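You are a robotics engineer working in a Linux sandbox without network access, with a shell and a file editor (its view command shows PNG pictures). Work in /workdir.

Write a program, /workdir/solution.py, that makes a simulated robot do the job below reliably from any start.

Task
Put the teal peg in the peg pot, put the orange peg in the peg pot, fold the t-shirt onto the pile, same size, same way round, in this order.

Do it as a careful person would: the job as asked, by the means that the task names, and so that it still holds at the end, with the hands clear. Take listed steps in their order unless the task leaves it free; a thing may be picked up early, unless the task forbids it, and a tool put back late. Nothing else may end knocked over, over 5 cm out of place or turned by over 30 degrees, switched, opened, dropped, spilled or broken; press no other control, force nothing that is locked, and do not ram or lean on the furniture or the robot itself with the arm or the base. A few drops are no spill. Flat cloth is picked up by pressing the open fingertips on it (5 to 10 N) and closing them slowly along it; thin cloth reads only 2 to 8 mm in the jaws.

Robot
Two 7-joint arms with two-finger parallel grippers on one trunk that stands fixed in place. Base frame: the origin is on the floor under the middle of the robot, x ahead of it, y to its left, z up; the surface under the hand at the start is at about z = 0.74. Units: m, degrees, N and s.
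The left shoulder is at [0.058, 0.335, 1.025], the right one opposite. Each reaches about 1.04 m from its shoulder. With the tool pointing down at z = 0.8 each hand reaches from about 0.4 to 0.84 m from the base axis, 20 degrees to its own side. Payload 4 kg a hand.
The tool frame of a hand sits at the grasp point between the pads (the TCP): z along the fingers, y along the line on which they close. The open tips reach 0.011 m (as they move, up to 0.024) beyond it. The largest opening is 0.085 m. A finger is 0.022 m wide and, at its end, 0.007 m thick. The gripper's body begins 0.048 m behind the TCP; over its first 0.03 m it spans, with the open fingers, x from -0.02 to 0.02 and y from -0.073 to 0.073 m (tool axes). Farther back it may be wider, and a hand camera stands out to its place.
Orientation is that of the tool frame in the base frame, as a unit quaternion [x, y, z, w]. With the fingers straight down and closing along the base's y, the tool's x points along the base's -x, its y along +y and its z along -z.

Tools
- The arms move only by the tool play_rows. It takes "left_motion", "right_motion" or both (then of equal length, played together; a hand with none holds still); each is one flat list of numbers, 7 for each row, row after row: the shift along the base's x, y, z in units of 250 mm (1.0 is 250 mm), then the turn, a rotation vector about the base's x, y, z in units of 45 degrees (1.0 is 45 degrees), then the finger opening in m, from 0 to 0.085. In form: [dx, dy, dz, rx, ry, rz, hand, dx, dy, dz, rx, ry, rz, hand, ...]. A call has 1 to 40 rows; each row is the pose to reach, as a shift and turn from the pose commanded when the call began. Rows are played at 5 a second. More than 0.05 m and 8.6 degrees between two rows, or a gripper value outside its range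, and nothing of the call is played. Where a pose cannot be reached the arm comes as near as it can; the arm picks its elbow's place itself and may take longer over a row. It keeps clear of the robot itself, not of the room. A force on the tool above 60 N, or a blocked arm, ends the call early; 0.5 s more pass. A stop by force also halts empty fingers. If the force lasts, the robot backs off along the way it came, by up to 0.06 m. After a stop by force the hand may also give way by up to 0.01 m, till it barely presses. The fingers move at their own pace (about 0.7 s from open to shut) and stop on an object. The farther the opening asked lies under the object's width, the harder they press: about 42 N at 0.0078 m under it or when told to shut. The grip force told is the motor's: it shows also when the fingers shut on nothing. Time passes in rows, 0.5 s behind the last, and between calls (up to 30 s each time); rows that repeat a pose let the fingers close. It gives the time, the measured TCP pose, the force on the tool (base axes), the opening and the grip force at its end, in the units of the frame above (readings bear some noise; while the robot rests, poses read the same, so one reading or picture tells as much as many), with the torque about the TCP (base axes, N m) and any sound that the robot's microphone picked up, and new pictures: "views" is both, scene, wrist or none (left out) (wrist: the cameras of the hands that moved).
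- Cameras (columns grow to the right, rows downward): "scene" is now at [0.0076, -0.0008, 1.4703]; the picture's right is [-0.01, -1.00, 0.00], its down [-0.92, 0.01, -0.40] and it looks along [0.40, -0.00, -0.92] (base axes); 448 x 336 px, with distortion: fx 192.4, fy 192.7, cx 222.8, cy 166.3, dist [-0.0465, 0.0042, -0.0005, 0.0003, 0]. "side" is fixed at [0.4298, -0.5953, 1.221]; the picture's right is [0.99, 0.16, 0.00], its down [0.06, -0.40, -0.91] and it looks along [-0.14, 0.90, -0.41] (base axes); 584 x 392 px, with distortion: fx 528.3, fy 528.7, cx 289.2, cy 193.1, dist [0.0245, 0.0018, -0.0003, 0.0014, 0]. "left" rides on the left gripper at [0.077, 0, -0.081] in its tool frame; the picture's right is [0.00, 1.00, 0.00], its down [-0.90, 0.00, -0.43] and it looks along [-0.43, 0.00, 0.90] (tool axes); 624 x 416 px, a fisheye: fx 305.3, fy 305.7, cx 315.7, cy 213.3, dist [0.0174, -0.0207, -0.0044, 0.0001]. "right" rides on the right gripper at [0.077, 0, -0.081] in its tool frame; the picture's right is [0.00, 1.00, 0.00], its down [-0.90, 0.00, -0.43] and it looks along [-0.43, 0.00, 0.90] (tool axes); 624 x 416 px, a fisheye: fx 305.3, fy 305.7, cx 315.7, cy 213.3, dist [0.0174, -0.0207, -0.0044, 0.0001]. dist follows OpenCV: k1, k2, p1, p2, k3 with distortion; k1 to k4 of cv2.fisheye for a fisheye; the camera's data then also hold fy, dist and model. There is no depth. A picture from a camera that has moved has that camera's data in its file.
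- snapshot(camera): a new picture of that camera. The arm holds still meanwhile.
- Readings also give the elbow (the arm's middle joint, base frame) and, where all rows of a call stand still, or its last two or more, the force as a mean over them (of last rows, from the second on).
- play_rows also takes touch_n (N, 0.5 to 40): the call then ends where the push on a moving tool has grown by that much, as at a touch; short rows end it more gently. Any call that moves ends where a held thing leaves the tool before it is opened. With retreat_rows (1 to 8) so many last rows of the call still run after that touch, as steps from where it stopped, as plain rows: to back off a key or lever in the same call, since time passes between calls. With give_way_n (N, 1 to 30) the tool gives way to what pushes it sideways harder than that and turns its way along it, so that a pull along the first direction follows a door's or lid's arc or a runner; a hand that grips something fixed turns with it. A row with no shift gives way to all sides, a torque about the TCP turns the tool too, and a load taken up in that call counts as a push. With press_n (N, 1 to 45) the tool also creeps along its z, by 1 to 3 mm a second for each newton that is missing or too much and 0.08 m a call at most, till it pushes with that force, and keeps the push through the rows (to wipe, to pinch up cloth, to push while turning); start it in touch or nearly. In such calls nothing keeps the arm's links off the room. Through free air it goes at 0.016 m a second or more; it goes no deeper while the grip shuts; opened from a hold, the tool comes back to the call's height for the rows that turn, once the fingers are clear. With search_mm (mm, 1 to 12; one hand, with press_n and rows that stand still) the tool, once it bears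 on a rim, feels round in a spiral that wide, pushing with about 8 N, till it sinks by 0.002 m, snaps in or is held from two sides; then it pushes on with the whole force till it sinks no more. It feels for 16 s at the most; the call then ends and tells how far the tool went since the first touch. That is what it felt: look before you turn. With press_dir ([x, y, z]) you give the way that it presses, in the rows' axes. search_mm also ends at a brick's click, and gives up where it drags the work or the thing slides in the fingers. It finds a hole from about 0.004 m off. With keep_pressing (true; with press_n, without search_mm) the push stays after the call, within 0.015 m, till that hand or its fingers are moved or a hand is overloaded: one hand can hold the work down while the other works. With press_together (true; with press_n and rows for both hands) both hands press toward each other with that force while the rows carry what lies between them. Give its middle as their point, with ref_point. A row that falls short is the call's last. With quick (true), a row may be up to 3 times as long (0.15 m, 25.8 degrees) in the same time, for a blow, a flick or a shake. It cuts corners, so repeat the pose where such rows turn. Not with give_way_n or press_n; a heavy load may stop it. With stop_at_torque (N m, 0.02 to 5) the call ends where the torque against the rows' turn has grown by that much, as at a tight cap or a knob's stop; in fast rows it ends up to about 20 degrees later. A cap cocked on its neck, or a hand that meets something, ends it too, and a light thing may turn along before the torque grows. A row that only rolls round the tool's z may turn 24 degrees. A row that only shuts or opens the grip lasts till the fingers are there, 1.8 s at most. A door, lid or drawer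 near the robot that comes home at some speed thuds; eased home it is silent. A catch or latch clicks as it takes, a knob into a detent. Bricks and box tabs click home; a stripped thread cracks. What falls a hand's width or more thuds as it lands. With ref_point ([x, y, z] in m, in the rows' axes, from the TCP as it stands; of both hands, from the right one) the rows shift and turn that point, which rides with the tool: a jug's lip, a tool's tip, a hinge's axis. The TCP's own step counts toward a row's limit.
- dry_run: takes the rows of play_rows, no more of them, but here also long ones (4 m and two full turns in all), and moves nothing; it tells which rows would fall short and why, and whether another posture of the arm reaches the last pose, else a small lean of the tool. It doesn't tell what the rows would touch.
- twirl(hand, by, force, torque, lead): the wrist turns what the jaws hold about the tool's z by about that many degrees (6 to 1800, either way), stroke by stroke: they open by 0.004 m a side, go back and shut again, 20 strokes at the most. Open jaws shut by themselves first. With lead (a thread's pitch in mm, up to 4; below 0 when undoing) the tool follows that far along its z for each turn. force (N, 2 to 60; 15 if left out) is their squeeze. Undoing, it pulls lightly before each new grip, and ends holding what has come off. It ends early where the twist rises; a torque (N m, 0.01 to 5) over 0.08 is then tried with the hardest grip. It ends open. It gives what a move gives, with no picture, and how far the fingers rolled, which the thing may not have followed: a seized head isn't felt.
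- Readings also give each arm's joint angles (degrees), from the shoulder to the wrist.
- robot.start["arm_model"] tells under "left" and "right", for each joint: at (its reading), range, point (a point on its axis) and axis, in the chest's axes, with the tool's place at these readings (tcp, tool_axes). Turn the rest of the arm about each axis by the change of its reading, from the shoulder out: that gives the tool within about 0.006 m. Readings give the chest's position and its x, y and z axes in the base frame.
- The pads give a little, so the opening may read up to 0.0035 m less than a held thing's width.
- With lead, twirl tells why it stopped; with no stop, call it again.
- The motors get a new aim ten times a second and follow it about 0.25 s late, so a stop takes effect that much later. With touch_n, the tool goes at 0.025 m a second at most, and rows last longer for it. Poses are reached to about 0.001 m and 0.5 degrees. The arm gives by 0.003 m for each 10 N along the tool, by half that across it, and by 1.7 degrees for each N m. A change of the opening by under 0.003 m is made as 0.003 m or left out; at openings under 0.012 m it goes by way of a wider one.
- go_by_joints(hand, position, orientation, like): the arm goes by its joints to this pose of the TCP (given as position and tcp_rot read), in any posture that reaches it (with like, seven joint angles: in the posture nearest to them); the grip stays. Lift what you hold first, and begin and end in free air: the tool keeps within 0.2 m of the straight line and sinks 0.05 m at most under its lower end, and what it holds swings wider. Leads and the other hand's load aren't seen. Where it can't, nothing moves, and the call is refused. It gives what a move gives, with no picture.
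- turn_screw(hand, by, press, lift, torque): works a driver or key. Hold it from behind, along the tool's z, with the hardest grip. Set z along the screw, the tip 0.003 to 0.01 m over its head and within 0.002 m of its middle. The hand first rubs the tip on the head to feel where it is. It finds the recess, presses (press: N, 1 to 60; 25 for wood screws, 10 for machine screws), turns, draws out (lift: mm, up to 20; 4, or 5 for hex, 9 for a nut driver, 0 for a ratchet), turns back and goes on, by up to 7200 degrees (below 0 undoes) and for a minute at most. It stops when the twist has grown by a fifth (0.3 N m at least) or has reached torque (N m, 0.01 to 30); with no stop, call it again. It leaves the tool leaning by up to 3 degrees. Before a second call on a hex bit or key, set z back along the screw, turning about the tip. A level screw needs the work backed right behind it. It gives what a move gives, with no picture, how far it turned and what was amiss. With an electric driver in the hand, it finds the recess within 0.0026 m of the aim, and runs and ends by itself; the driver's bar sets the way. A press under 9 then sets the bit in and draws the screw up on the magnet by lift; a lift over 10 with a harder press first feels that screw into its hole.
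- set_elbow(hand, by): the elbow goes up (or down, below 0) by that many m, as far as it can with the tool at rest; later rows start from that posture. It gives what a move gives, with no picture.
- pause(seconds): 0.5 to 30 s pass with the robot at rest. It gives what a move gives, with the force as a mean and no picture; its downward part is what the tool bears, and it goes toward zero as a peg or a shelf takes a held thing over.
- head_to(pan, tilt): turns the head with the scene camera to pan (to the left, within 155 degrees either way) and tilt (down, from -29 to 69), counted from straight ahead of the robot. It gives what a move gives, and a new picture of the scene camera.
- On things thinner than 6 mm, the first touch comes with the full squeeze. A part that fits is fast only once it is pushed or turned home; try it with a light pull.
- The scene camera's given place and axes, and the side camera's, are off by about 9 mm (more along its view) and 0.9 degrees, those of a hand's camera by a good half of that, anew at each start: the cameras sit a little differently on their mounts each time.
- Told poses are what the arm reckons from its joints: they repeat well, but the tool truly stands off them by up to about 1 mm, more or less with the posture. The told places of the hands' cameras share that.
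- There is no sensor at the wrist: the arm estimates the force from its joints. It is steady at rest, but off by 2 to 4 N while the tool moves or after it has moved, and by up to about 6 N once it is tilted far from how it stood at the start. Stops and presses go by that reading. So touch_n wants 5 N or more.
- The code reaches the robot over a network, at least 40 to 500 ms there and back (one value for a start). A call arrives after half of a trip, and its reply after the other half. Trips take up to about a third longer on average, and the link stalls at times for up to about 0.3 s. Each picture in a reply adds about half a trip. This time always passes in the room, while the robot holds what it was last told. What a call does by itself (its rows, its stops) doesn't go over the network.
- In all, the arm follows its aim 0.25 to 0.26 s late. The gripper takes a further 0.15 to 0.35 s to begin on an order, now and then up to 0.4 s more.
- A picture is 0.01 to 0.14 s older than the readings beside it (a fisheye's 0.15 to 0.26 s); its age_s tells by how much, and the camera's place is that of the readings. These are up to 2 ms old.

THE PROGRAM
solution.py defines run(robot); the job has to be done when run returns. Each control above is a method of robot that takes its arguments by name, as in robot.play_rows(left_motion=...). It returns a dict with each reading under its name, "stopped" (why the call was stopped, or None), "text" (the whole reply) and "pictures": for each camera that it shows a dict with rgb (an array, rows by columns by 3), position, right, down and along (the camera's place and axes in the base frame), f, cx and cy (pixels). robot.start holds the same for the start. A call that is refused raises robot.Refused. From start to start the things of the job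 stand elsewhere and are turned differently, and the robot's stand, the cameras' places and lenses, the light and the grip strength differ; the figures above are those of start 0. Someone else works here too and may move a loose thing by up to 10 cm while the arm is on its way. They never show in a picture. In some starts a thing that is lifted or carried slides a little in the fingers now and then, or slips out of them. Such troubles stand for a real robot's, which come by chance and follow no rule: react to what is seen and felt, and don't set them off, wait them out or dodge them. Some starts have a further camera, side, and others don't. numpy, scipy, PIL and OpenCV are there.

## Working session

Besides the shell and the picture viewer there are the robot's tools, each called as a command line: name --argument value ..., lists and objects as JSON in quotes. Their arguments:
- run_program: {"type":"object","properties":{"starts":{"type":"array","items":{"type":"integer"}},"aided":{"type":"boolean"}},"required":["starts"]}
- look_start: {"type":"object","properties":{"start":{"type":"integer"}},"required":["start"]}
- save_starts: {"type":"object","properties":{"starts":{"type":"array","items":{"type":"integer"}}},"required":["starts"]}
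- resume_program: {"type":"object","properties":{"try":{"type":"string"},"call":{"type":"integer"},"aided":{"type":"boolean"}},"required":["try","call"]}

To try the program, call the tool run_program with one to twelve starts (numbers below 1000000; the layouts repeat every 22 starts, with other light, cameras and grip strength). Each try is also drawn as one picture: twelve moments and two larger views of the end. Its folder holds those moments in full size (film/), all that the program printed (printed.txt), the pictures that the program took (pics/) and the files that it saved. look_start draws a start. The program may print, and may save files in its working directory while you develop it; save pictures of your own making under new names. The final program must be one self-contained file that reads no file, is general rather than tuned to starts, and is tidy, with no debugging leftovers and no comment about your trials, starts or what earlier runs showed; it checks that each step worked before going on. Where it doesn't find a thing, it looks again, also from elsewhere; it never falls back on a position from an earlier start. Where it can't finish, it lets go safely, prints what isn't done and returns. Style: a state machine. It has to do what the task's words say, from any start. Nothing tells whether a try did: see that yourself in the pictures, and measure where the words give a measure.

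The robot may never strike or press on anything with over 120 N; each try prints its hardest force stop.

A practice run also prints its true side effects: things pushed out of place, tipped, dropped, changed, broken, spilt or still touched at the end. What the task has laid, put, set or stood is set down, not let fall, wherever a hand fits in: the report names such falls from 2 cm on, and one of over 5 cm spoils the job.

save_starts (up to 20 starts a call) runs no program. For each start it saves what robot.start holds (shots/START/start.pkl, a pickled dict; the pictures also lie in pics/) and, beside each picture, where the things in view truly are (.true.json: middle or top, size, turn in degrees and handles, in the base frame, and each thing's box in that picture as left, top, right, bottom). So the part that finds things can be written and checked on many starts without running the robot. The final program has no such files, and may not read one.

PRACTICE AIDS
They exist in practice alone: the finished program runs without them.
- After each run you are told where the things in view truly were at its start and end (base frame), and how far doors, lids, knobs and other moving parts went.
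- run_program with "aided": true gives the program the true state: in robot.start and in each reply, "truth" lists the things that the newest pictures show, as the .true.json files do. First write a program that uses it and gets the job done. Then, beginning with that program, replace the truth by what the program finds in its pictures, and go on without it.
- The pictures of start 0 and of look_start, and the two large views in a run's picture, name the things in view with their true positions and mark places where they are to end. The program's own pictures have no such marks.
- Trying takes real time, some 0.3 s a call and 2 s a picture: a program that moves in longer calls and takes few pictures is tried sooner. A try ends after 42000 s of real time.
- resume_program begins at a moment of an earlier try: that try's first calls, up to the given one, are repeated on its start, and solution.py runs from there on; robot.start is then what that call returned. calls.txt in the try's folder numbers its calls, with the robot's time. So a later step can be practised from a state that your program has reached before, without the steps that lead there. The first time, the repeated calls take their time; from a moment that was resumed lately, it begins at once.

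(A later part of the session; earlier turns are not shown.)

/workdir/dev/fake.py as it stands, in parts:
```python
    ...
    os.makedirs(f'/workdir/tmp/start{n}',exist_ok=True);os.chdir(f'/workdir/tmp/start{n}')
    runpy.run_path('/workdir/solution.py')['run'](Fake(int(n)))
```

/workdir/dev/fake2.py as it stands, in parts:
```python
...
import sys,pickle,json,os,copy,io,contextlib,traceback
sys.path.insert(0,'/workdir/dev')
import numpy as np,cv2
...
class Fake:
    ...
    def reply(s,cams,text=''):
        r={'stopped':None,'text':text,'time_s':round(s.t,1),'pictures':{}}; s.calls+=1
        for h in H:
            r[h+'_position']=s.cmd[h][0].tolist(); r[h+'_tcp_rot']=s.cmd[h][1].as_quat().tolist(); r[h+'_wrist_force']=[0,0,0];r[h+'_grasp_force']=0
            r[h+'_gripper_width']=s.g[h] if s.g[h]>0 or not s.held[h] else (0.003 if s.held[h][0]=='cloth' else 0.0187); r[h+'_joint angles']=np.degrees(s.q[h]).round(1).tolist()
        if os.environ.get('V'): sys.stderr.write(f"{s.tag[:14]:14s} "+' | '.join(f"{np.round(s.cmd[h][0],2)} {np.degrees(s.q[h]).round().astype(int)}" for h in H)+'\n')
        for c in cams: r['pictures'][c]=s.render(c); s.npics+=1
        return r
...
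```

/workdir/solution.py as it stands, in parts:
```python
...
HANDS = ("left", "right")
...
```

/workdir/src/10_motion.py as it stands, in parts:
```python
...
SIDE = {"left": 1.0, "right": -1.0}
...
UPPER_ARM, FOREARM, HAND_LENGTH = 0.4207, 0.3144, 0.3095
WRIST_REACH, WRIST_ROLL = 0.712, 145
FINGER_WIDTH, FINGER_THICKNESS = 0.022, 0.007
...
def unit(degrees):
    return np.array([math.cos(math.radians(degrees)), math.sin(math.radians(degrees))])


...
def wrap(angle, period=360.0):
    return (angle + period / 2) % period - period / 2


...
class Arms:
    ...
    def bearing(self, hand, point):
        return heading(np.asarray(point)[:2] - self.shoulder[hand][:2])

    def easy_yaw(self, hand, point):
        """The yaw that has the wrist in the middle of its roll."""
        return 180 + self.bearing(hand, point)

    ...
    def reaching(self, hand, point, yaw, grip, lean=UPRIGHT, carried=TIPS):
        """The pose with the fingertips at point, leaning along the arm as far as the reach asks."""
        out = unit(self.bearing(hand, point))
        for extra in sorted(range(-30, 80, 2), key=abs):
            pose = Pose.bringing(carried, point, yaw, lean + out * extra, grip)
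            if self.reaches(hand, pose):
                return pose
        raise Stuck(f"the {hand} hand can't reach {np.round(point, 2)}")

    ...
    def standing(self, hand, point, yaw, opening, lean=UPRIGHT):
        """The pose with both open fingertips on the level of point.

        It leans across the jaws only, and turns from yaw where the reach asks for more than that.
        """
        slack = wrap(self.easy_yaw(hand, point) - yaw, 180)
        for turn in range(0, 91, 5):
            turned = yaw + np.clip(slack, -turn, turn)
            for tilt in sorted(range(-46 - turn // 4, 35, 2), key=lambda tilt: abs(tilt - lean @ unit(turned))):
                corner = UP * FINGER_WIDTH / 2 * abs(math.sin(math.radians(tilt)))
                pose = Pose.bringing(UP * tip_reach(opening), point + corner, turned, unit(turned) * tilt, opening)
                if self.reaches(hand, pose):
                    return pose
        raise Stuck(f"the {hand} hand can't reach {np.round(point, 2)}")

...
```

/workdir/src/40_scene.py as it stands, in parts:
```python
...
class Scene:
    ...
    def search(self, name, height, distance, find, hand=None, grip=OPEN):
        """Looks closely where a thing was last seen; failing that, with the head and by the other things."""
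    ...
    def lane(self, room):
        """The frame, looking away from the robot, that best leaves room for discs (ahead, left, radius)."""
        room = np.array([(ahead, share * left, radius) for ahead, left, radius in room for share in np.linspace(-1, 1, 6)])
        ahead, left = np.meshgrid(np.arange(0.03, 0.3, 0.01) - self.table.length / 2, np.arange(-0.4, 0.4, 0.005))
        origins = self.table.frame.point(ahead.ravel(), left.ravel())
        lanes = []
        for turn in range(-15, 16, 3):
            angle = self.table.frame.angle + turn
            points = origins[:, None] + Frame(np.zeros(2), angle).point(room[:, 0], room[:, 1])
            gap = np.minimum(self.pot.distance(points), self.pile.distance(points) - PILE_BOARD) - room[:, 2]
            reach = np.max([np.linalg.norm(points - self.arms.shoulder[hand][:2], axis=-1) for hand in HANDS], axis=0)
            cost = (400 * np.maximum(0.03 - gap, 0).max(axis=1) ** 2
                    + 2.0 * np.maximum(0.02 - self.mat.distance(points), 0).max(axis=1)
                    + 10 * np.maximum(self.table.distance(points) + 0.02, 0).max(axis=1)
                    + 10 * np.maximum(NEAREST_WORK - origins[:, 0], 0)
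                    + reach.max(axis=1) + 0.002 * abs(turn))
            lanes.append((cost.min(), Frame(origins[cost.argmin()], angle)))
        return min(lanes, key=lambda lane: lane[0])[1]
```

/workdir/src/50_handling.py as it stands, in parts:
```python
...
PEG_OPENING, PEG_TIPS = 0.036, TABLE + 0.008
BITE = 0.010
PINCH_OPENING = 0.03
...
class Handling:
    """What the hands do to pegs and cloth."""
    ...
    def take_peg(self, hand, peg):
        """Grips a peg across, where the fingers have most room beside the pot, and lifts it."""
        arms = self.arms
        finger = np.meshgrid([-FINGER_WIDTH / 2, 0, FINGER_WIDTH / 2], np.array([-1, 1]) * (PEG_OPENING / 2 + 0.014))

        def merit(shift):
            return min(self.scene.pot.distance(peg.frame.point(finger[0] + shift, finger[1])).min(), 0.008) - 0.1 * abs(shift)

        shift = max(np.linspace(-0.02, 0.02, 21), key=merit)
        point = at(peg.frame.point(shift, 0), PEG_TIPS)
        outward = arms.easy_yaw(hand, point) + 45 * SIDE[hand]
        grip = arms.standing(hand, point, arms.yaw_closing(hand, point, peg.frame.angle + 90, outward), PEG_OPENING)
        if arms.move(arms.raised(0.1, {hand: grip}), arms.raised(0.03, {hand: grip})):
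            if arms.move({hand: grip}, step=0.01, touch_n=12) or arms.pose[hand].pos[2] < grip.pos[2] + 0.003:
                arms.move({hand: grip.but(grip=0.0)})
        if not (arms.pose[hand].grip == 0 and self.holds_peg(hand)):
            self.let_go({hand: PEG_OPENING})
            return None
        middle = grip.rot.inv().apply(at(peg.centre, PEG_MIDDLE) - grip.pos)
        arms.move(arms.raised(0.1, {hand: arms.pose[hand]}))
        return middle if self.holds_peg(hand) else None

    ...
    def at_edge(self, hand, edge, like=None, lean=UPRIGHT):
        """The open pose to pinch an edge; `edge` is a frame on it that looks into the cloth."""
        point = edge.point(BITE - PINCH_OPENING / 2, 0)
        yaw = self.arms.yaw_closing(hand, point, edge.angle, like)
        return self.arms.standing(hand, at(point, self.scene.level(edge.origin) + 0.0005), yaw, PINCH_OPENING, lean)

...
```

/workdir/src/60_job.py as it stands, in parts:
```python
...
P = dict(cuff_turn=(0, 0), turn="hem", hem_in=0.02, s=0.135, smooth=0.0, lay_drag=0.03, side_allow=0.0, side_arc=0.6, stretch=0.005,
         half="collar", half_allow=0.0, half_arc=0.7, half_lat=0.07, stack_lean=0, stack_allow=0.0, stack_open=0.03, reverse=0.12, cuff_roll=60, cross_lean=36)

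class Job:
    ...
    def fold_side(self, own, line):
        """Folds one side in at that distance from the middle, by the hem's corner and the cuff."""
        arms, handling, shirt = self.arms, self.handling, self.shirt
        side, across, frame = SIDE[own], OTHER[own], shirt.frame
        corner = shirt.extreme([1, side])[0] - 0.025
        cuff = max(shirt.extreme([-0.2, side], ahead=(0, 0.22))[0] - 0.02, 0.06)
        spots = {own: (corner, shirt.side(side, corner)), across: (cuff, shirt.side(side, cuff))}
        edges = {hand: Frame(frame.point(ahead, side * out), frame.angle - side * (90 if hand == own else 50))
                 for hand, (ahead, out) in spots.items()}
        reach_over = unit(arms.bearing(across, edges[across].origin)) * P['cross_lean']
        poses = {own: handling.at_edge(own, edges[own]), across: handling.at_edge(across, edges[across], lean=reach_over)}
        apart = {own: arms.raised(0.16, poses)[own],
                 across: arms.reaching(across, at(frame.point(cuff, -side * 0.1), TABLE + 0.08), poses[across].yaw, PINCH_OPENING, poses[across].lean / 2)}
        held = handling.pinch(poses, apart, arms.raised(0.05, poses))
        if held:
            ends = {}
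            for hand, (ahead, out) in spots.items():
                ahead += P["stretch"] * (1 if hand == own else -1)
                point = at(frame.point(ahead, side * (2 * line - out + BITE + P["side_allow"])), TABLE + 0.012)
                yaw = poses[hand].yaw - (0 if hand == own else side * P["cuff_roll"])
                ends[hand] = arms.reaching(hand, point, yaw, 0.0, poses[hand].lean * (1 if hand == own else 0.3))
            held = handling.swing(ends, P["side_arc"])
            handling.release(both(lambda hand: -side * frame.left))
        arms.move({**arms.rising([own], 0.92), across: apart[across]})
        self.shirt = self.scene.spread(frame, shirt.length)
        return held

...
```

```bash
cd /workdir; python3 - <<'EOF'
s=open('src/10_motion.py').read()
s=s.replace("WRIST_REACH, WRIST_ROLL = 0.712, 145","WRIST_REACH, WRIST_ROLL = 0.712, 135")
s=s.replace('''        out = unit(self.bearing(hand, point))
        for extra''','''        out, easy = unit(self.bearing(hand, point)), self.easy_yaw(hand, point)
        yaw = np.clip(yaw, easy - WRIST_ROLL, easy + WRIST_ROLL)
        for extra''')
s=s.replace('''        slack = wrap(self.easy_yaw(hand, point) - yaw, 180)
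        for turn in range(0, 91, 5):''','''        slack = self.easy_yaw(hand, point) - yaw
        for turn in range(0, WRIST_ROLL + 1, 5):''')
open('src/10_motion.py','w').write(s)
s=open('src/40_scene.py').read()
s=s.replace("0.002 * abs(turn)","0.006 * abs(turn)")
open('src/40_scene.py','w').write(s)
s=open('src/50_handling.py').read()
s=s.replace("+ 45 * SIDE[hand]","+ 25 * SIDE[hand]")
open('src/50_handling.py','w').write(s)
s=open('src/60_job.py').read()
s=s.replace("own: handling.at_edge(own, edges[own]),","own: handling.at_edge(own, edges[own], lean=frame.ahead * P['own_lean']),").replace("cross_lean=36","cross_lean=36, own_lean=20")
open('src/60_job.py','w').write(s)
EOF
export OMP_NUM_THREADS=1; python3 dev/fake2.py "range(22)" 2>&1 | sed 's/on pile.*//;s/  */ /g' | cut -c1-600 | grep '='; echo; python3 dev/fake2.py "range(22)" "dict(turn='sh',half='hem',smooth=0.08,stack_lean=30,cuff_turn=(14,35))" 2>&1 | sed 's/on pile.*//;s/  */ /g' | cut -c1-600 | grep '='
```

```text
0 stage 6 t 193 awake 56 calls 75 pics 21 stack:unwind=1 | 
2 stage 6 t 196 awake 57 calls 75 pics 21 stack:unwind=1 | 
3 stage 6 t 196 awake 56 calls 75 pics 21 fold_second_side:arms=0.0246(c54 [ 0.42 -0.38 0.82] [ 0.73 -0.34 0.8 ]) stack:unwind=1 | 
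4 stage 6 t 197 awake 57 calls 75 pics 21 stack:unwind=1 | 
5 stage 6 t 191 awake 54 calls 74 pics 21 put_teal_peg:pot=0.00461(c14 [0.55 0.27 0.77] [ 0.35 -0.52 1.06]) stack:-j3=-81.2(c63 [0.35 0.52 1.06] [ 0.67 -0.16 1.02]) stack:unwind=1 | 
6 stage 6 t 200 awake 57 calls 76 pics 21 put_orange_peg:lim=5.1(c20 [ 39 32 -12 139 45 25 -170] [-33 6 0 98 0 76 1]) spread_by_cuffs:unwind=1 stack:unwind=1 | 
7 stage 6 t 196 awake 57 calls 75 pics 21 stack:unwind=1 | 
8 stage 6 t 197 awake 57 calls 75 pics 21 stack:unwind=1 | 
11 stage 6 t 200 awake 57 calls 75 pics 21 fold_second_side:arms=0.0336(c51 [ 0.41 -0.37 0.82] [ 0.72 -0.34 0.82]) stack:unwind=1 | 
14 stage 1 t 89 awake 13 calls 38 pics 11 spread_by_cuffs:arms=0.0358(c30 [0.62 0.33 0.76] [0.8 0.32 0.76]) turn_over:arms=-0.0416(c35 [0.46 0.25 0.83] [0.66 0.13 0.84]) | Stuck: the right hand can't reach [0.92 0.37 0.77]
15 stage 6 t 198 awake 56 calls 75 pics 21 stack:unwind=1 | 
18 stage 6 t 199 awake 56 calls 75 pics 21 stack:unwind=1 | 
19 stage 6 t 196 awake 57 calls 75 pics 21 stack:unwind=1 | 
21 stage 6 t 207 awake 56 calls 74 pics 21 spread_by_cuffs:arms=-0.0215(c31 [0.55 0.29 0.76] [0.69 0.17 0.76]) fold_first_side:arms=0.0369(c46 [0.81 0.38 0.8 ] [0.51 0.39 0.82]) inspect:-j3=-80.2(c71 [0.35 0.52 1.06] [ 0.47 -0.21 0.92]) inspect:unwind=1 | 

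0 stage 6 t 188 awake 54 calls 76 pics 21 stack:unwind=1 | 
1 stage 6 t 193 awake 54 calls 76 pics 21 stack:unwind=1 | 
2 stage 6 t 197 awake 57 calls 76 pics 21 stack:unwind=1 | 
3 stage 6 t 201 awake 57 calls 77 pics 21 turn_over:lim=8.55(c37 [ 61 48 -4 90 5 42 -157] [ -24 34 -30 145 76 17 -166]) fold_first_side:-j3=-104(c51 [ 0.7 -0.19 0.92] [ 0.42 -0.33 0.92]) fold_across:-j3=-104(c64 [ 0.32 -0.14 0.92] [ 0.33 -0.32 0.92]) stack:unwind=1 inspect:-j3=-85.4(c74 [0.35 0.52 1.06] [ 0.27 -0.62 0.97]) inspect:unwind=1 | 
4 stage 6 t 198 awake 57 calls 76 pics 21 stack:unwind=1 | 
5 stage 6 t 191 awake 54 calls 75 pics 21 put_teal_peg:pot=0.00461(c14 [0.55 0.27 0.77] [ 0.35 -0.52 1.06]) stack:unwind=1 | 
6 stage 6 t 195 awake 55 calls 77 pics 21 put_orange_peg:lim=5.1(c20 [ 39 32 -12 139 45 25 -170] [-33 6 0 98 0 76 1]) spread_by_cuffs:unwind=1 stack:unwind=1 | 
7 stage 6 t 198 awake 58 calls 76 pics 21 stack:unwind=1 | 
8 stage 6 t 199 awake 58 calls 76 pics 21 stack:unwind=1 | 
9 stage 6 t 200 awake 58 calls 76 pics 21 stack:unwind=1 | 
11 stage 6 t 205 awake 58 calls 77 pics 21 turn_over:lim=5.6(c37 [ 62 46 -1 94 1 40 -154] [ -19 34 -29 145 75 16 -169]) fold_first_side:-j3=-104(c51 [ 0.71 -0.15 0.92] [ 0.41 -0.28 0.92]) fold_across:-j3=-104(c64 [ 0.32 -0.08 0.92] [ 0.32 -0.27 0.92]) stack:unwind=1 inspect:lim=9.67(c74 [-33 6 1 98 0 76 1] [-63 51 -77 47 52 107 -25]) inspect:-j3=-80.8(c74 [0.35 0.52 1.06] [ 0.43 -0.66 1. ]) inspect:unwind=1 | 
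14 stage 1 t 92 awake 12 calls 39 pics 11 spread_by_cuffs:arms=0.0314(c30 [0.62 0.33 0.76] [0.8 0.32 0.76]) turn_over:arms=-0.0572(c35 [0.5 0.28 0.77] [0.66 0.18 0.77]) turn_over:pot=0.00599(c38 [0.56 0.44 0.76] [0.77 0.29 0.76]) | Stuck: the right hand can't reach [0.92 0.35 1.19]
15 stage 6 t 200 awake 57 calls 76 pics 21 stack:unwind=1 | 
16 stage 6 t 199 awake 58 calls 76 pics 21 stack:unwind=1 | 
17 stage 6 t 203 awake 58 calls 76 pics 21 stack:unwind=1 | 
18 stage 6 t 201 awake 57 calls 76 pics 21 turn_over:lim=11.4(c43 [ 34 45 -29 105 33 39 -164] [ 9 30 3 138 -6 12 -90]) fold_first_side:pot=0.00304(c46 [0.71 0. 0.77] [0.41 0.04 0.77]) stack:unwind=1 | 
19 stage 6 t 198 awake 57 calls 76 pics 21 stack:unwind=1 | 
21 stage 6 t 208 awake 57 calls 75 pics 21 spread_by_cuffs:arms=0.0238(c31 [0.55 0.29 0.76] [0.69 0.16 0.77]) fold_first_side:arms=0.0386(c47 [0.8 0.38 0.8 ] [0.49 0.39 0.82]) inspect:unwind=1 | 
```

```bash
cd /workdir; sed -i 's/^BITE = 0.010/BITE = 0.012/; s/self.scene.level(edge.origin) + 0.0005/self.scene.level(edge.origin) - 0.0005/' src/50_handling.py
cat > dev/foot.py <<'EOF'


# ---- development harness
import time, os, re, sys, pickle, traceback
T0 = time.time()
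N = int(re.search(r"start(\d+)", os.getcwd()).group(1))
LOG = open('log.txt', 'w')
TAG = ['init']; CNT = [0]
def log(*a):
    print(*a, file=LOG, flush=True)
class Spy:
    def __init__(s, robot):
        s.r = robot; s.start = robot.start; s.Refused = robot.Refused
    def __getattr__(s, name):
        f = getattr(s.r, name)
        def g(**k):
            CNT[0] += 1
            try: r = f(**k)
            except s.Refused as e:
                log(CNT[0], TAG[0], name, 'REFUSED', e); raise
            n = max([len(k[m]) // 7 for m in ('left_motion', 'right_motion') if m in k], default=0)
            who = sys._getframe(1); chain = []
            while who and len(chain) < 6:
                chain.append(who.f_code.co_name); who = who.f_back
            chain = [c for c in chain if c not in ('play', 'move', 'g', 'run', '<lambda>', 'w')][:2]
            if 'left_position' in r:
                log(f"{CNT[0]} [+{time.time()-T0:.0f}] {TAG[0]} {'<'.join(chain)} {name} n{n} t{r['time_s']} {r['stopped'] or ''}",
                    *[f"| {h[0]} {np.round(r[h+'_position'],3).tolist()} F{r[h+'_wrist_force']} w{r[h+'_gripper_width']} j{np.round(r[h+'_joint angles']).astype(int).tolist()}" for h in HANDS if name != 'play_rows' or h + '_motion' in k])
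            for l in r['text'].split('\n'):
                if not re.match(r'(time_s|left_|right_|left joints|right joints|chest|head pan)', l): log('     !', l[:300])
            if r.get('pictures'):
                for t in r.get('truth') or []:
                    if 'yellow' in t['name'] and 'own_corners' in t: log('      TRUE own', t['own_corners'], 'neck', t['neck'], 'open', t['lies_open'], 'top', t['top_z'], 'corners', t['corners']); break
                pickle.dump(r, open(f'r{CNT[0]:03d}_{TAG[0]}.pkl', 'wb'))
            return r
        return g
def _wrap_state(name):
    f = getattr(Job, name)
    def w(self):
        TAG[0] = name; log('==', name); return f(self)
    w.__name__ = name; setattr(Job, name, w)
for _n, _v in list(vars(Job).items()):
    if callable(_v) and hasattr(_v, '__code__') and _v.__code__.co_argcount == 1 and _n != 'run': _wrap_state(_n)
_carry = Handling.carry
def carry(self, *a, **k):
    ok = _carry(self, *a, **k)
    if SNAP and 'side' in self.arms.robot.start['pictures']: self.arms.robot.snapshot(camera='side')
    return ok
Handling.carry = carry
def _spy_result(cls, name):
    f = getattr(cls, name)
    def w(self, *a, **k):
        v = f(self, *a, **k)
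        d = lambda fr: dict(origin=np.round(fr.origin, 4).tolist(), angle=round(float(fr.angle), 1))
        if isinstance(v, Frame): log('   ', name, d(v))
        elif isinstance(v, Box): log('   ', name, a[0], d(v.frame), round(v.length, 3), round(v.width, 3))
        elif isinstance(v, Spread): log('   ', name, d(v.frame), 'len', round(v.length, 3), 'area', round(v.outline.area, 4))
        pickle.dump({h: self.offset[h] for h in HANDS}, open('offsets.pkl', 'wb'))
        return v
    setattr(cls, name, w)
for _n in ('lane', 'search', 'spread'): _spy_result(Scene, _n)
_run = run
def run(robot):
    P.update(VAR.get(N, {})); log(P)
    pickle.dump(robot.start, open('r000_start.pkl', 'wb'))
    try: _run(Spy(robot))
    except Exception:
        log(traceback.format_exc()); print(traceback.format_exc()[-300:])
EOF
cat > dev/var.py <<'EOF'
SNAP = True
C = (14, 35)
VAR = {44: dict(), 45: dict(half='hem', stack_lean=30, cuff_turn=C), 46: dict(turn='sh', smooth=0.08, stack_lean=30, cuff_turn=C),
       47: dict(half='hem', cuff_turn=C, lay_drag=0.06), 48: dict(turn='sh', s=0.15, half='hem', cuff_turn=C), 49: dict(stack_lean=30, cuff_turn=C, reverse=0.04),
       53: dict(cuff_turn=C), 55: dict(hem_in=0.035), 56: dict(turn='sh', s=0.12, smooth=0.08, cuff_turn=C), 62: dict(half='hem', stack_lean=30),
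       63: dict(turn='sh', half='hem'), 65: dict()}
EOF
cat > dev/build.sh <<'EOF'
cd /workdir; cat src/*.py dev/foot.py dev/var.py > solution.py
EOF
sh dev/build.sh; mkdir -p tmp/start2; cd tmp/start2; python3 - <<'EOF'
import sys,types; sys.path.insert(0,'/workdir/dev')
import fake2
m=types.ModuleType('sol'); sys.modules['sol']=m; exec(compile(open('/workdir/solution.py').read(),'sol','exec'),m.__dict__)
R=fake2.Fake(2); R.snapshot=lambda camera: R.reply([])
m.run(R)
EOF
tail -5 log.txt | cut -c1-250; rm -f *.pkl
```

```text
on pile [-0.11410168 -0.0963214 ] [0.11793651 0.09678833] 0.22998673538615327 0.19042426626215186 0.043868318546893076
== inspect
83 [+11] inspect look<inspect play_rows n13 t194.5  | r [0.489, -0.539, 1.084] F[0, 0, 0] w0.085 j[-26, 23, 1, 71, 0, 86, 1]
     ! 
84 [+12] inspect rest<inspect play_rows n5 t196.2  | l [0.35, 0.52, 1.06] F[0, 0, 0] w0.085 j[-33, 6, 1, 98, 0, 76, 1] | r [0.35, -0.52, 1.06] F[0, 0, 0] w0.085 j[-31, 6, 3, 98, 0, 76, 1]
     ! 
```

run_program --starts '[44,45,46,47,48,49,53,55,56,62,63,65]' --aided true

```text
start 44: the program ran to its end; ended at 146 s after 55 calls; force stops 0; side effects: none; picture: runs/007_start44/film.png
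truly, at the start (base frame, m): teal peg middle [0.343, 0.136, 0.748], turned -1.0 degrees; peg pot top [0.522, 0.25, 0.75], turned -118.0 degrees; orange peg middle [0.369, 0.228, 0.752], turned -71.0 degrees; yellow t-shirt middle [0.351, -0.04, 0.775], its own corners (two of the hem, then the upper outer ends) [[0.305, -0.037, 0.743], [0.344, -0.051, 0.741], [0.383, -0.119, 0.741], [0.351, 0.065, 0.741]], the middle of its top edge [0.406, -0.036, 0.746], 21% lying open; peg pot middle [0.522, 0.25, 0.766], turned -118.0 degrees; peg mat middle [0.465, 0.281, 0.743], turned -118.0 degrees
truly, at the end (base frame, m): teal peg middle [0.529, 0.273, 0.758], turned -26.0 degrees; peg pot top [0.522, 0.25, 0.75], turned -118.0 degrees; orange peg middle [0.513, 0.232, 0.758], turned -30.0 degrees; yellow t-shirt middle [0.488, -0.06, 0.749], its own corners (two of the hem, then the upper outer ends) [[0.389, 0.047, 0.742], [0.418, -0.206, 0.742], [0.457, -0.25, 0.757], [0.448, 0.17, 0.742]], the middle of its top edge [0.568, -0.033, 0.757], 41% lying open; peg pot middle [0.522, 0.25, 0.766], turned -118.0 degrees
Stuck: the step turn_over keeps failing

start 45: the program ran to its end; ended at 223 s after 84 calls; force stops 0; side effects: washing peg1 was dropped, not set down; teal peg was let fall 5 cm into its place; picture: runs/007_start45/film.png
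truly, at the start (base frame, m): teal peg middle [0.398, 0.088, 0.753], turned -152.0 degrees; peg pot top [0.575, 0.172, 0.75], turned -68.0 degrees; orange peg middle [0.375, 0.255, 0.748], turned 132.0 degrees; yellow t-shirt middle [0.469, -0.026, 0.775], its own corners (two of the hem, then the upper outer ends) [[0.425, -0.04, 0.743], [0.466, -0.039, 0.741], [0.527, -0.088, 0.741], [0.429, 0.069, 0.747]], the middle of its top edge [0.519, -0.002, 0.747], 21% lying open; peg pot middle [0.575, 0.172, 0.766], turned -68.0 degrees; peg mat middle [0.515, 0.148, 0.743], turned -68.0 degrees; folded blue t-shirt middle [0.551, -0.474, 0.78], turned -91.0 degrees; folded green t-shirt middle [0.561, -0.472, 0.759], turned -93.0 degrees; clothes board middle [0.556, -0.469, 0.744], turned -92.0 degrees
truly, at the end (base frame, m): teal peg middle [0.547, 0.223, 0.758], turned -140.0 degrees; peg pot top [0.548, 0.211, 0.75], turned -59.0 degrees; orange peg middle [0.567, 0.181, 0.758], turned -144.0 degrees; yellow t-shirt middle [0.542, -0.086, 0.748], its own corners (two of the hem, then the upper outer ends) [[0.754, -0.112, 0.742], [0.465, -0.106, 0.759], [0.406, -0.08, 0.741], [0.711, 0.006, 0.751]], the middle of its top edge [0.473, 0.008, 0.743], 55% lying open; peg mat middle [0.514, 0.148, 0.743], turned -68.0 degrees; peg pot middle [0.548, 0.211, 0.766], turned -59.0 degrees; folded blue t-shirt middle [0.551, -0.474, 0.78], turned -91.0 degrees; folded green t-shirt middle [0.561, -0.472, 0.759], turned -93.0 degrees; clothes board middle [0.556, -0.469, 0.744], turned -92.0 degrees
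Stuck: the step fold_second_side keeps failing

start 46: the program ran to its end; ended at 214 s after 71 calls; force stops 0; side effects: washing mat was pushed out of place; picture: runs/007_start46/film.png
truly, at the start (base frame, m): teal peg middle [0.346, 0.082, 0.748], turned 167.0 degrees; peg pot top [0.616, 0.165, 0.75], turned -85.0 degrees; orange peg middle [0.478, 0.106, 0.754], turned -52.0 degrees; yellow t-shirt middle [0.473, -0.146, 0.775], its own corners (two of the hem, then the upper outer ends) [[0.426, -0.145, 0.743], [0.466, -0.157, 0.741], [0.507, -0.224, 0.741], [0.468, -0.042, 0.741]], the middle of its top edge [0.527, -0.14, 0.746], 20% lying open; peg mat middle [0.552, 0.159, 0.743], turned -85.0 degrees; peg pot middle [0.616, 0.165, 0.766], turned -85.0 degrees
truly, at the end (base frame, m): teal peg middle [0.605, 0.243, 0.758], turned -177.0 degrees; peg pot top [0.604, 0.224, 0.75], turned -88.0 degrees; orange peg middle [0.607, 0.201, 0.758], turned 1.0 degrees; yellow t-shirt middle [0.49, -0.15, 0.749], its own corners (two of the hem, then the upper outer ends) [[0.396, -0.034, 0.742], [0.42, -0.324, 0.742], [0.464, -0.347, 0.741], [0.488, 0.099, 0.741]], the middle of its top edge [0.575, -0.13, 0.75], 41% lying open
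Stuck: the step turn_over keeps failing

start 47: the program ran to its end; ended at 156 s after 62 calls; force stops 0; side effects: none; picture: runs/007_start47/film.png
truly, at the start (base frame, m): teal peg middle [0.359, 0.001, 0.754], turned 110.0 degrees; peg pot top [0.52, 0.089, 0.75], turned -85.0 degrees; orange peg middle [0.418, 0.08, 0.754], turned -91.0 degrees; yellow t-shirt middle [0.365, -0.263, 0.775], its own corners (two of the hem, then the upper outer ends) [[0.319, -0.264, 0.743], [0.359, -0.275, 0.741], [0.404, -0.339, 0.741], [0.355, -0.159, 0.741]], the middle of its top edge [0.419, -0.254, 0.746], 20% lying open; peg pot middle [0.52, 0.089, 0.766], turned -85.0 degrees; peg mat middle [0.455, 0.083, 0.743], turned -85.0 degrees
truly, at the end (base frame, m): teal peg middle [0.529, 0.106, 0.758], turned -173.0 degrees; peg pot top [0.529, 0.086, 0.75], turned -82.0 degrees; orange peg middle [0.536, 0.068, 0.758], turned 8.0 degrees; yellow t-shirt middle [0.487, -0.242, 0.75], its own corners (two of the hem, then the upper outer ends) [[0.392, -0.134, 0.743], [0.419, -0.39, 0.742], [0.457, -0.423, 0.759], [0.499, 0.012, 0.747]], the middle of its top edge [0.567, -0.223, 0.747], 40% lying open; peg pot middle [0.529, 0.086, 0.766], turned -82.0 degrees; peg mat middle [0.465, 0.076, 0.743], turned -82.0 degrees
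Stuck: the step turn_over keeps failing

start 48: the program ran to its end; ended at 166 s after 55 calls; force stops 0; side effects: none; picture: runs/007_start48/film.png
truly, at the start (base frame, m): teal peg middle [0.415, 0.17, 0.753], turned 37.0 degrees; peg pot top [0.614, 0.183, 0.75], turned -89.0 degrees; orange peg middle [0.512, 0.181, 0.754], turned -95.0 degrees; yellow t-shirt middle [0.531, -0.216, 0.775], its own corners (two of the hem, then the upper outer ends) [[0.485, -0.207, 0.743], [0.522, -0.226, 0.741], [0.552, -0.299, 0.741], [0.543, -0.112, 0.741]], the middle of its top edge [0.586, -0.219, 0.746], 20% lying open; peg mat middle [0.549, 0.182, 0.743], turned -89.0 degrees; peg pot middle [0.614, 0.183, 0.766], turned -89.0 degrees
truly, at the end (base frame, m): teal peg middle [0.612, 0.207, 0.758], turned 2.0 degrees; peg pot top [0.614, 0.183, 0.75], turned -89.0 degrees; orange peg middle [0.609, 0.167, 0.758], turned 179.0 degrees; yellow t-shirt middle [0.489, -0.118, 0.749], its own corners (two of the hem, then the upper outer ends) [[0.392, -0.003, 0.743], [0.41, -0.284, 0.744], [0.457, -0.297, 0.758], [0.475, 0.114, 0.747]], the middle of its top edge [0.569, -0.096, 0.747], 41% lying open; peg pot middle [0.614, 0.183, 0.766], turned -89.0 degrees; peg mat middle [0.549, 0.182, 0.743], turned -89.0 degrees
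Stuck: the step turn_over keeps failing

start 49: the program ran to its end; ended at 208 s after 75 calls; force stops 0; side effects: none; picture: runs/007_start49/film.png
truly, at the start (base frame, m): teal peg middle [0.309, 0.285, 0.748], turned -93.0 degrees; peg pot top [0.547, 0.261, 0.75], turned -101.0 degrees; orange peg middle [0.424, 0.214, 0.754], turned -83.0 degrees; yellow t-shirt middle [0.495, 0.035, 0.775], its own corners (two of the hem, then the upper outer ends) [[0.451, 0.047, 0.743], [0.486, 0.026, 0.741], [0.511, -0.049, 0.741], [0.515, 0.138, 0.741]], the middle of its top edge [0.55, 0.029, 0.746], 20% lying open; peg pot middle [0.547, 0.261, 0.766], turned -101.0 degrees; peg mat middle [0.483, 0.274, 0.743], turned -101.0 degrees
truly, at the end (base frame, m): teal peg middle [0.553, 0.283, 0.758], turned 173.0 degrees; peg pot top [0.547, 0.261, 0.75], turned -101.0 degrees; orange peg middle [0.546, 0.241, 0.758], turned -10.0 degrees; yellow t-shirt middle [0.534, 0.032, 0.747], its own corners (two of the hem, then the upper outer ends) [[0.744, -0.057, 0.748], [0.45, -0.025, 0.753], [0.355, 0.038, 0.746], [0.732, 0.123, 0.75]], the middle of its top edge [0.486, 0.192, 0.742], 68% lying open; peg pot middle [0.547, 0.261, 0.766], turned -101.0 degrees; peg mat middle [0.483, 0.273, 0.743], turned -101.0 degrees; folded blue t-shirt middle [0.513, -0.375, 0.78], turned -75.0 degrees; folded green t-shirt middle [0.522, -0.363, 0.759], turned -78.0 degrees; clothes board middle [0.516, -0.37, 0.744], turned -77.0 degrees
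Stuck: the step fold_first_side keeps failing

start 53: the program ran to its end; ended at 160 s after 57 calls; force stops 0; side effects: none; picture: runs/007_start53/film.png
truly, at the start (base frame, m): teal peg middle [0.589, 0.119, 0.754], turned -25.0 degrees; peg pot top [0.718, 0.106, 0.75], turned -87.0 degrees; orange peg middle [0.456, 0.129, 0.748], turned -166.0 degrees; yellow t-shirt middle [0.685, -0.176, 0.775], its own corners (two of the hem, then the upper outer ends) [[0.64, -0.189, 0.743], [0.682, -0.189, 0.741], [0.742, -0.239, 0.741], [0.648, -0.078, 0.741]], the middle of its top edge [0.735, -0.153, 0.746], 21% lying open; peg mat middle [0.653, 0.102, 0.743], turned -87.0 degrees; folded blue t-shirt middle [0.651, -0.544, 0.78], turned -82.0 degrees
truly, at the end (base frame, m): teal peg middle [0.717, 0.127, 0.758], turned 1.0 degrees; peg pot top [0.718, 0.106, 0.75], turned -87.0 degrees; orange peg middle [0.719, 0.087, 0.758], turned -178.0 degrees; yellow t-shirt middle [0.532, 0.01, 0.751], its own corners (two of the hem, then the upper outer ends) [[0.417, 0.099, 0.742], [0.486, -0.167, 0.743], [0.527, -0.177, 0.757], [0.5, 0.262, 0.741]], the middle of its top edge [0.612, 0.041, 0.748], 43% lying open; peg pot middle [0.718, 0.106, 0.766], turned -87.0 degrees; peg mat middle [0.653, 0.102, 0.743], turned -87.0 degrees
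Stuck: the step turn_over keeps failing

start 55: the program ran to its end; ended at 144 s after 48 calls; force stops 1, the hardest at 76 N; side effects: washing tee is still touched; picture: runs/007_start55/film.png
truly, at the start (base frame, m): teal peg middle [0.318, -0.009, 0.748], turned 2.0 degrees; peg pot top [0.572, 0.084, 0.75], turned -110.0 degrees; orange peg middle [0.447, 0.032, 0.752], turned -118.0 degrees; yellow t-shirt middle [0.503, -0.225, 0.775], its own corners (two of the hem, then the upper outer ends) [[0.458, -0.238, 0.743], [0.5, -0.238, 0.741], [0.559, -0.289, 0.741], [0.467, -0.127, 0.741]], the middle of its top edge [0.553, -0.202, 0.746], 21% lying open; peg pot middle [0.572, 0.084, 0.766], turned -110.0 degrees; peg mat middle [0.511, 0.106, 0.743], turned -110.0 degrees
truly, at the end (base frame, m): teal peg middle [0.582, 0.098, 0.758], turned -20.0 degrees; peg pot top [0.572, 0.084, 0.75], turned -110.0 degrees; orange peg middle [0.571, 0.063, 0.758], turned 161.0 degrees; yellow t-shirt middle [0.328, -0.245, 0.946], its own corners (two of the hem, then the upper outer ends) [[0.317, -0.269, 0.797], [0.4, -0.292, 1.025], [0.295, -0.238, 1.133], [0.296, -0.178, 0.741]], the middle of its top edge [0.273, -0.174, 0.902], 9% lying open
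Stuck: lost the cloth

start 56: the program ran to its end; ended at 203 s after 77 calls; force stops 0; side effects: none; picture: runs/007_start56/film.png
truly, at the start (base frame, m): teal peg middle [0.521, 0.165, 0.751], turned 37.0 degrees; peg pot top [0.741, 0.161, 0.75], turned -107.0 degrees; orange peg middle [0.607, 0.12, 0.753], turned 81.0 degrees; yellow t-shirt middle [0.653, -0.033, 0.775], its own corners (two of the hem, then the upper outer ends) [[0.607, -0.036, 0.743], [0.648, -0.045, 0.741], [0.695, -0.108, 0.741], [0.639, 0.07, 0.741]], the middle of its top edge [0.707, -0.022, 0.746], 21% lying open; peg mat middle [0.679, 0.18, 0.743], turned -107.0 degrees; peg pot middle [0.741, 0.161, 0.766], turned -107.0 degrees
truly, at the end (base frame, m): teal peg middle [0.736, 0.198, 0.758], turned -23.0 degrees; peg pot top [0.73, 0.173, 0.75], turned -114.0 degrees; orange peg middle [0.722, 0.157, 0.758], turned -21.0 degrees; yellow t-shirt middle [0.638, -0.076, 0.747], its own corners (two of the hem, then the upper outer ends) [[0.856, -0.036, 0.742], [0.773, -0.228, 0.743], [0.533, -0.248, 0.757], [0.622, 0.011, 0.741]], the middle of its top edge [0.473, -0.003, 0.746], 76% lying open; peg pot middle [0.73, 0.173, 0.766], turned -114.0 degrees; peg mat middle [0.671, 0.2, 0.743], turned -114.0 degrees; folded blue t-shirt middle [0.786, -0.519, 0.78], turned -82.0 degrees; folded green t-shirt middle [0.797, -0.508, 0.759], turned -85.0 degrees
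Stuck: the step fold_first_side keeps failing

start 62: the program ran to its end; ended at 148 s after 49 calls; force stops 0; side effects: none; picture: runs/007_start62/film.png
truly, at the start (base frame, m): teal peg middle [0.412, 0.047, 0.751], turned 37.0 degrees; peg pot top [0.308, 0.103, 0.748], turned 166.0 degrees; orange peg middle [0.474, 0.105, 0.754], turned -25.0 degrees; yellow t-shirt middle [0.477, -0.161, 0.775], its own corners (two of the hem, then the upper outer ends) [[0.431, -0.165, 0.743], [0.472, -0.173, 0.741], [0.52, -0.235, 0.741], [0.462, -0.058, 0.741]], the middle of its top edge [0.531, -0.149, 0.746], 21% lying open; peg mat middle [0.473, 0.132, 0.743], turned -106.0 degrees; peg pot middle [0.307, 0.103, 0.764], turned 166.0 degrees; folded blue t-shirt middle [0.42, -0.558, 0.78], turned -101.0 degrees; folded green t-shirt middle [0.43, -0.559, 0.759], turned -104.0 degrees; clothes board middle [0.426, -0.554, 0.744], turned -103.0 degrees
truly, at the end (base frame, m): teal peg middle [0.29, 0.115, 0.755], turned -105.0 degrees; peg pot top [0.308, 0.103, 0.748], turned 166.0 degrees; orange peg middle [0.328, 0.1, 0.758], turned -101.0 degrees; yellow t-shirt middle [0.484, -0.236, 0.75], its own corners (two of the hem, then the upper outer ends) [[0.398, -0.125, 0.742], [0.438, -0.388, 0.742], [0.481, -0.417, 0.752], [0.43, -0.031, 0.741]], the middle of its top edge [0.561, -0.194, 0.757], 35% lying open; folded blue t-shirt middle [0.42, -0.558, 0.78], turned -101.0 degrees; peg mat middle [0.473, 0.132, 0.743], turned -106.0 degrees; folded green t-shirt middle [0.43, -0.559, 0.759], turned -104.0 degrees; clothes board middle [0.426, -0.554, 0.744], turned -103.0 degrees
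Stuck: the step turn_over keeps failing

start 63: the program ran to its end; ended at 165 s after 67 calls; force stops 0; side effects: none; picture: runs/007_start63/film.png
truly, at the start (base frame, m): teal peg middle [0.416, 0.132, 0.753], turned 41.0 degrees; peg pot top [0.587, 0.196, 0.75], turned 88.0 degrees; orange peg middle [0.311, 0.135, 0.748], turned -32.0 degrees; yellow t-shirt middle [0.455, -0.217, 0.775], its own corners (two of the hem, then the upper outer ends) [[0.412, -0.233, 0.743], [0.453, -0.23, 0.741], [0.517, -0.276, 0.741], [0.412, -0.122, 0.741]], the middle of its top edge [0.504, -0.191, 0.747], 20% lying open; peg mat middle [0.526, 0.213, 0.743], turned -88.0 degrees; peg pot middle [0.587, 0.196, 0.766], turned 88.0 degrees
truly, at the end (base frame, m): teal peg middle [0.59, 0.215, 0.758], turned -4.0 degrees; peg pot top [0.587, 0.196, 0.75], turned 88.0 degrees; orange peg middle [0.587, 0.175, 0.758], turned -4.0 degrees; yellow t-shirt middle [0.487, -0.128, 0.751], its own corners (two of the hem, then the upper outer ends) [[0.403, -0.047, 0.742], [0.435, -0.29, 0.745], [0.49, -0.325, 0.742], [0.458, 0.124, 0.745]], the middle of its top edge [0.564, -0.086, 0.743], 36% lying open; peg pot middle [0.587, 0.196, 0.766], turned 88.0 degrees; peg mat middle [0.526, 0.213, 0.743], turned -88.0 degrees
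Stuck: the step turn_over keeps failing

start 65: the program ran to its end; ended at 145 s after 54 calls; force stops 0; side effects: none; picture: runs/007_start65/film.png
truly, at the start (base frame, m): teal peg middle [0.519, 0.437, 0.748], turned -60.0 degrees; peg pot top [0.712, 0.611, 0.75], turned -83.0 degrees; orange peg middle [0.624, 0.519, 0.753], turned -47.0 degrees; yellow t-shirt middle [0.648, 0.234, 0.775], its own corners (two of the hem, then the upper outer ends) [[0.603, 0.224, 0.743], [0.644, 0.222, 0.741], [0.701, 0.167, 0.741], [0.618, 0.334, 0.741]], the middle of its top edge [0.7, 0.254, 0.746], 20% lying open; folded blue t-shirt middle [0.563, -0.138, 0.78], turned -61.0 degrees; folded green t-shirt middle [0.569, -0.133, 0.759], turned -64.0 degrees; clothes board middle [0.565, -0.131, 0.744], turned -62.0 degrees
truly, at the end (base frame, m): teal peg middle [0.715, 0.633, 0.758], turned -171.0 degrees; peg pot top [0.712, 0.611, 0.75], turned -83.0 degrees; orange peg middle [0.714, 0.59, 0.758], turned 6.0 degrees; yellow t-shirt middle [0.576, 0.243, 0.75], its own corners (two of the hem, then the upper outer ends) [[0.49, 0.349, 0.742], [0.539, 0.051, 0.742], [0.586, 0.041, 0.746], [0.553, 0.486, 0.75]], the middle of its top edge [0.664, 0.271, 0.742], 38% lying open; folded blue t-shirt middle [0.563, -0.138, 0.78], turned -61.0 degrees; folded green t-shirt middle [0.569, -0.133, 0.759], turned -64.0 degrees; clothes board middle [0.565, -0.131, 0.744], turned -62.0 degrees
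Stuck: the step turn_over keeps failing
```

```bash
cd /workdir; ls runs | grep 007 | tr '\n' ' '; sed -n '/== spread_by_cuffs/,$p' runs/007_start44/log.txt | sed 's/ j\[[^]]*\]//g' | cut -c1-230 | head -50
```

```text
007_start44 007_start45 007_start46 007_start47 007_start48 007_start49 007_start53 007_start55 007_start56 007_start62 007_start63 007_start65 == spread_by_cuffs
29 [+265] spread_by_cuffs rest<make_way_for play_rows n6 t71.2  | l [0.351, 0.519, 1.06] F[-3.6, -1.4, 0.3] w0.0853
30 [+278] spread_by_cuffs look<close_in play_rows n13 t74.8  | r [0.347, -0.042, 1.017] F[-1.7, -1.2, -1.2] w0.0853
      TRUE own [[0.305, -0.037, 0.743], [0.344, -0.051, 0.741], [0.383, -0.119, 0.741], [0.351, 0.065, 0.741]] neck [0.406, -0.036, 0.746] open 0.21 top 0.858 corners [[0.262, -0.049, 0.742], [0.388, -0.15, 0.751], [0.461, -0.008,
31 [+314] spread_by_cuffs pinch<spread_by_cuffs play_rows n20 t81.0  | l [0.341, 0.051, 0.793] F[-3.0, 0.2, 0.2] w0.0403 | r [0.387, -0.133, 0.792] F[-1.1, -1.6, 1.1] w0.0403
32 [+354] spread_by_cuffs pinch<spread_by_cuffs play_rows n2 t82.2  | l [0.341, 0.052, 0.764] F[-1.9, 1.8, 5.0] w0.0403 | r [0.387, -0.133, 0.765] F[-2.7, -1.9, 4.9] w0.0403
33 [+556] spread_by_cuffs pinch<spread_by_cuffs play_rows n2 t85.0  | l [0.34, 0.051, 0.766] F[-3.4, 1.0, 7.3] w0.0031 | r [0.387, -0.132, 0.766] F[-2.8, -1.5, 9.1] w0.004
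    lane {'origin': [0.3206, -0.0791], 'angle': 1.0}
34 [+1013] spread_by_cuffs carry<carry play_rows n23 t91.0  | l [0.316, 0.132, 1.111] F[-0.5, -5.2, -0.3] w0.0031 | r [0.323, -0.29, 1.11] F[0.0, 4.7, -0.6] w0.004
     ! taken
      TRUE own [[0.317, 0.026, 0.803], [0.319, -0.239, 0.838], [0.322, -0.276, 1.092], [0.316, 0.116, 1.086]] neck [0.344, -0.049, 1.001] open 0.16 top 1.106 corners [[0.31, 0.154, 1.074], [0.31, -0.293, 1.075], [0.322, -0.303, 1.
36 [+1335] spread_by_cuffs carry<carry play_rows n14 t95.1  | l [0.467, 0.134, 0.779] F[-0.8, -5.0, 0.1] w0.0031 | r [0.474, -0.288, 0.777] F[0.7, 4.6, -0.1] w0.004
     ! taken
      TRUE own [[0.388, 0.027, 0.744], [0.436, -0.225, 0.742], [0.473, -0.273, 0.759], [0.467, 0.117, 0.753]] neck [0.562, -0.048, 0.762] open 0.38 top 0.776 corners [[0.466, 0.154, 0.765], [0.473, -0.3, 0.763], [0.561, -0.248, 0.
38 [+1485] spread_by_cuffs release<spread_by_cuffs play_rows n4 t98.2  | l [0.467, 0.136, 0.826] F[-2.9, -0.8, -0.8] w0.0304 | r [0.473, -0.289, 0.827] F[-0.9, -0.8, 0.3] w0.0301
39 [+1494] spread_by_cuffs look<spread play_rows n7 t100.5  | l [0.454, 0.044, 1.018] F[-1.5, -1.0, -0.4] w0.0849 | r [0.457, -0.197, 1.018] F[-1.2, -1.0, -1.6] w0.0853
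      TRUE own [[0.389, 0.047, 0.742], [0.424, -0.206, 0.742], [0.465, -0.25, 0.757], [0.45, 0.168, 0.741]] neck [0.569, -0.031, 0.756] open 0.4 top 0.774 corners [[0.439, 0.159, 0.749], [0.429, -0.253, 0.744], [0.553, -0.229, 0.7
    spread {'origin': [0.3868, -0.078], 'angle': 1.0} len 0.192 area 0.0572
== turn_over
    lane {'origin': [0.3102, -0.0543], 'angle': 1.0}
40 [+1506] turn_over pinch<turn_over play_rows n6 t104.1  | l [0.439, 0.145, 0.793] F[-2.1, 0.6, 1.1] w0.0304 | r [0.403, -0.188, 0.792] F[-1.9, -1.1, 0.5] w0.0301
41 [+1541] turn_over pinch<turn_over play_rows n2 t105.4  | l [0.44, 0.144, 0.765] F[-4.0, 0.2, 6.4] w0.0304 | r [0.403, -0.188, 0.765] F[-2.7, -1.9, 4.4] w0.0304
42 [+1642] turn_over pinch<turn_over play_rows n2 t107.2  | l [0.44, 0.143, 0.766] F[-1.8, -0.1, 6.0] w0.0019 | r [0.404, -0.188, 0.765] F[-0.9, -0.6, 6.8] w0.0
43 [+1742] turn_over let_go<pinch play_rows n1 t109.2  | l [0.441, 0.143, 0.767] F[-3.1, -0.2, 0.4] w0.0301 | r [0.404, -0.187, 0.766] F[-1.4, -1.3, 1.3] w0.0301
44 [+1786] turn_over let_go<pinch play_rows n3 t111.5  | l [0.438, 0.144, 0.863] F[-1.7, 0.0, -0.1] w0.0301 | r [0.403, -0.188, 0.863] F[-0.5, -1.9, -0.1] w0.0301
45 [+1794] turn_over look<spread play_rows n7 t113.7  | l [0.528, 0.07, 1.017] F[-1.2, 0.7, -1.4] w0.0853 | r [0.441, -0.155, 1.018] F[-1.2, -1.9, 0.8] w0.0853
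      TRUE own [[0.389, 0.047, 0.742], [0.418, -0.206, 0.742], [0.457, -0.25, 0.757], [0.448, 0.17, 0.742]] neck [0.568, -0.033, 0.757] open 0.41 top 0.775 corners [[0.448, 0.17, 0.742], [0.42, -0.251, 0.744], [0.546, -0.232, 0.75
    spread {'origin': [0.3665, 0.0029], 'angle': -21.2} len 0.25 area 0.0573
== turn_over
    lane {'origin': [0.3102, -0.0543], 'angle': 1.0}
46 [+1809] turn_over pinch<turn_over play_rows n16 t117.9  | l [0.496, 0.143, 0.925] F[4.3, 7.8, 1.2] w0.0496 | r [0.455, 0.044, 0.926] F[-7.9, -9.1, -2.6] w0.0496
     ! right hand out of reach, approached as far as the arm can: row 9 (row 9: the arm would meet the other arm; short by 0.012 m and 4.0 degrees)
47 [+1827] turn_over look<spread play_rows n8 t121.8  | l [0.586, -0.053, 1.017] F[-2.5, 0.9, 1.0] w0.0849 | r [0.344, -0.03, 1.02] F[-1.7, -1.5, 0.2] w0.0849
      TRUE own [[0.389, 0.047, 0.742], [0.418, -0.206, 0.742], [0.457, -0.25, 0.757], [0.448, 0.17, 0.742]] neck [0.568, -0.033, 0.757] open 0.41 top 0.775 corners [[0.448, 0.17, 0.742], [0.42, -0.251, 0.744], [0.546, -0.232, 0.75
48 [+1839] turn_over look<spread play_rows n4 t124.2  | l [0.578, -0.048, 1.075] F[-2.6, 0.3, 0.3] w0.0853 | r [0.347, -0.05, 1.08] F[-1.0, 0.1, -0.5] w0.0849
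      TRUE own [[0.389, 0.047, 0.742], [0.418, -0.206, 0.742], [0.457, -0.25, 0.757], [0.448, 0.17, 0.742]] neck [0.568, -0.033, 0.757] open 0.41 top 0.775 corners [[0.448, 0.17, 0.742], [0.42, -0.251, 0.744], [0.546, -0.232, 0.75
    spread {'origin': [0.485, 0.1752], 'angle': -91.5} len 0.455 area 0.0584
== turn_over
    lane {'origin': [0.3102, -0.0543], 'angle': 1.0}
49 [+1854] turn_over pinch<turn_over play_rows n12 t128.4  | l [0.524, 0.056, 0.979] F[-1.8, 0.1, 1.5] w0.058 | r [0.401, 0.05, 0.992] F[-2.4, -0.9, 0.4] w0.058
     ! left hand out of reach, approached as far as the arm can: row 5 (row 5: the arm would meet the other arm; short by 0.009 m and 0.0 degrees)
     ! right hand out of reach, approached as far as the arm can: row 5 (row 5: the arm would meet the other arm; short by 0.022 m and 5.0 degrees)
50 [+1865] turn_over look<spread play_rows n6 t131.1  | l [0.576, -0.067, 1.018] F[-2.0, -0.2, -1.5] w0.0853 | r [0.331, -0.017, 1.018] F[-1.5, -1.2, 0.4] w0.0853
      TRUE own [[0.389, 0.047, 0.742], [0.418, -0.206, 0.742], [0.457, -0.25, 0.757], [0.448, 0.17, 0.742]] neck [0.568, -0.033, 0.757] open 0.41 top 0.775 corners [[0.448, 0.17, 0.742], [0.42, -0.251, 0.744], [0.546, -0.232, 0.75
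51 [+1877] turn_over look<spread play_rows n4 t133.4  | l [0.58, -0.061, 1.075] F[-2.8, 1.4, 0.1] w0.0853 | r [0.345, -0.036, 1.076] F[-2.0, -2.1, 0.8] w0.0853
      TRUE own [[0.389, 0.047, 0.742], [0.418, -0.206, 0.742], [0.457, -0.25, 0.757], [0.448, 0.17, 0.742]] neck [0.568, -0.033, 0.757] open 0.41 top 0.775 corners [[0.448, 0.17, 0.742], [0.42, -0.251, 0.744], [0.546, -0.232, 0.75
    spread {'origin': [0.5166, 0.1682], 'angle': -99.4} len 0.452 area 0.0586
== turn_over
    lane {'origin': [0.3102, -0.0543], 'angle': 1.0}
52 [+1890] turn_over pinch<turn_over play_rows n12 t137.4  | l [0.523, 0.058, 0.974] F[-1.6, 0.3, 0.1] w0.0577 | r [0.403, 0.061, 0.984] F[-1.5, -0.5, 0.0] w0.058
```

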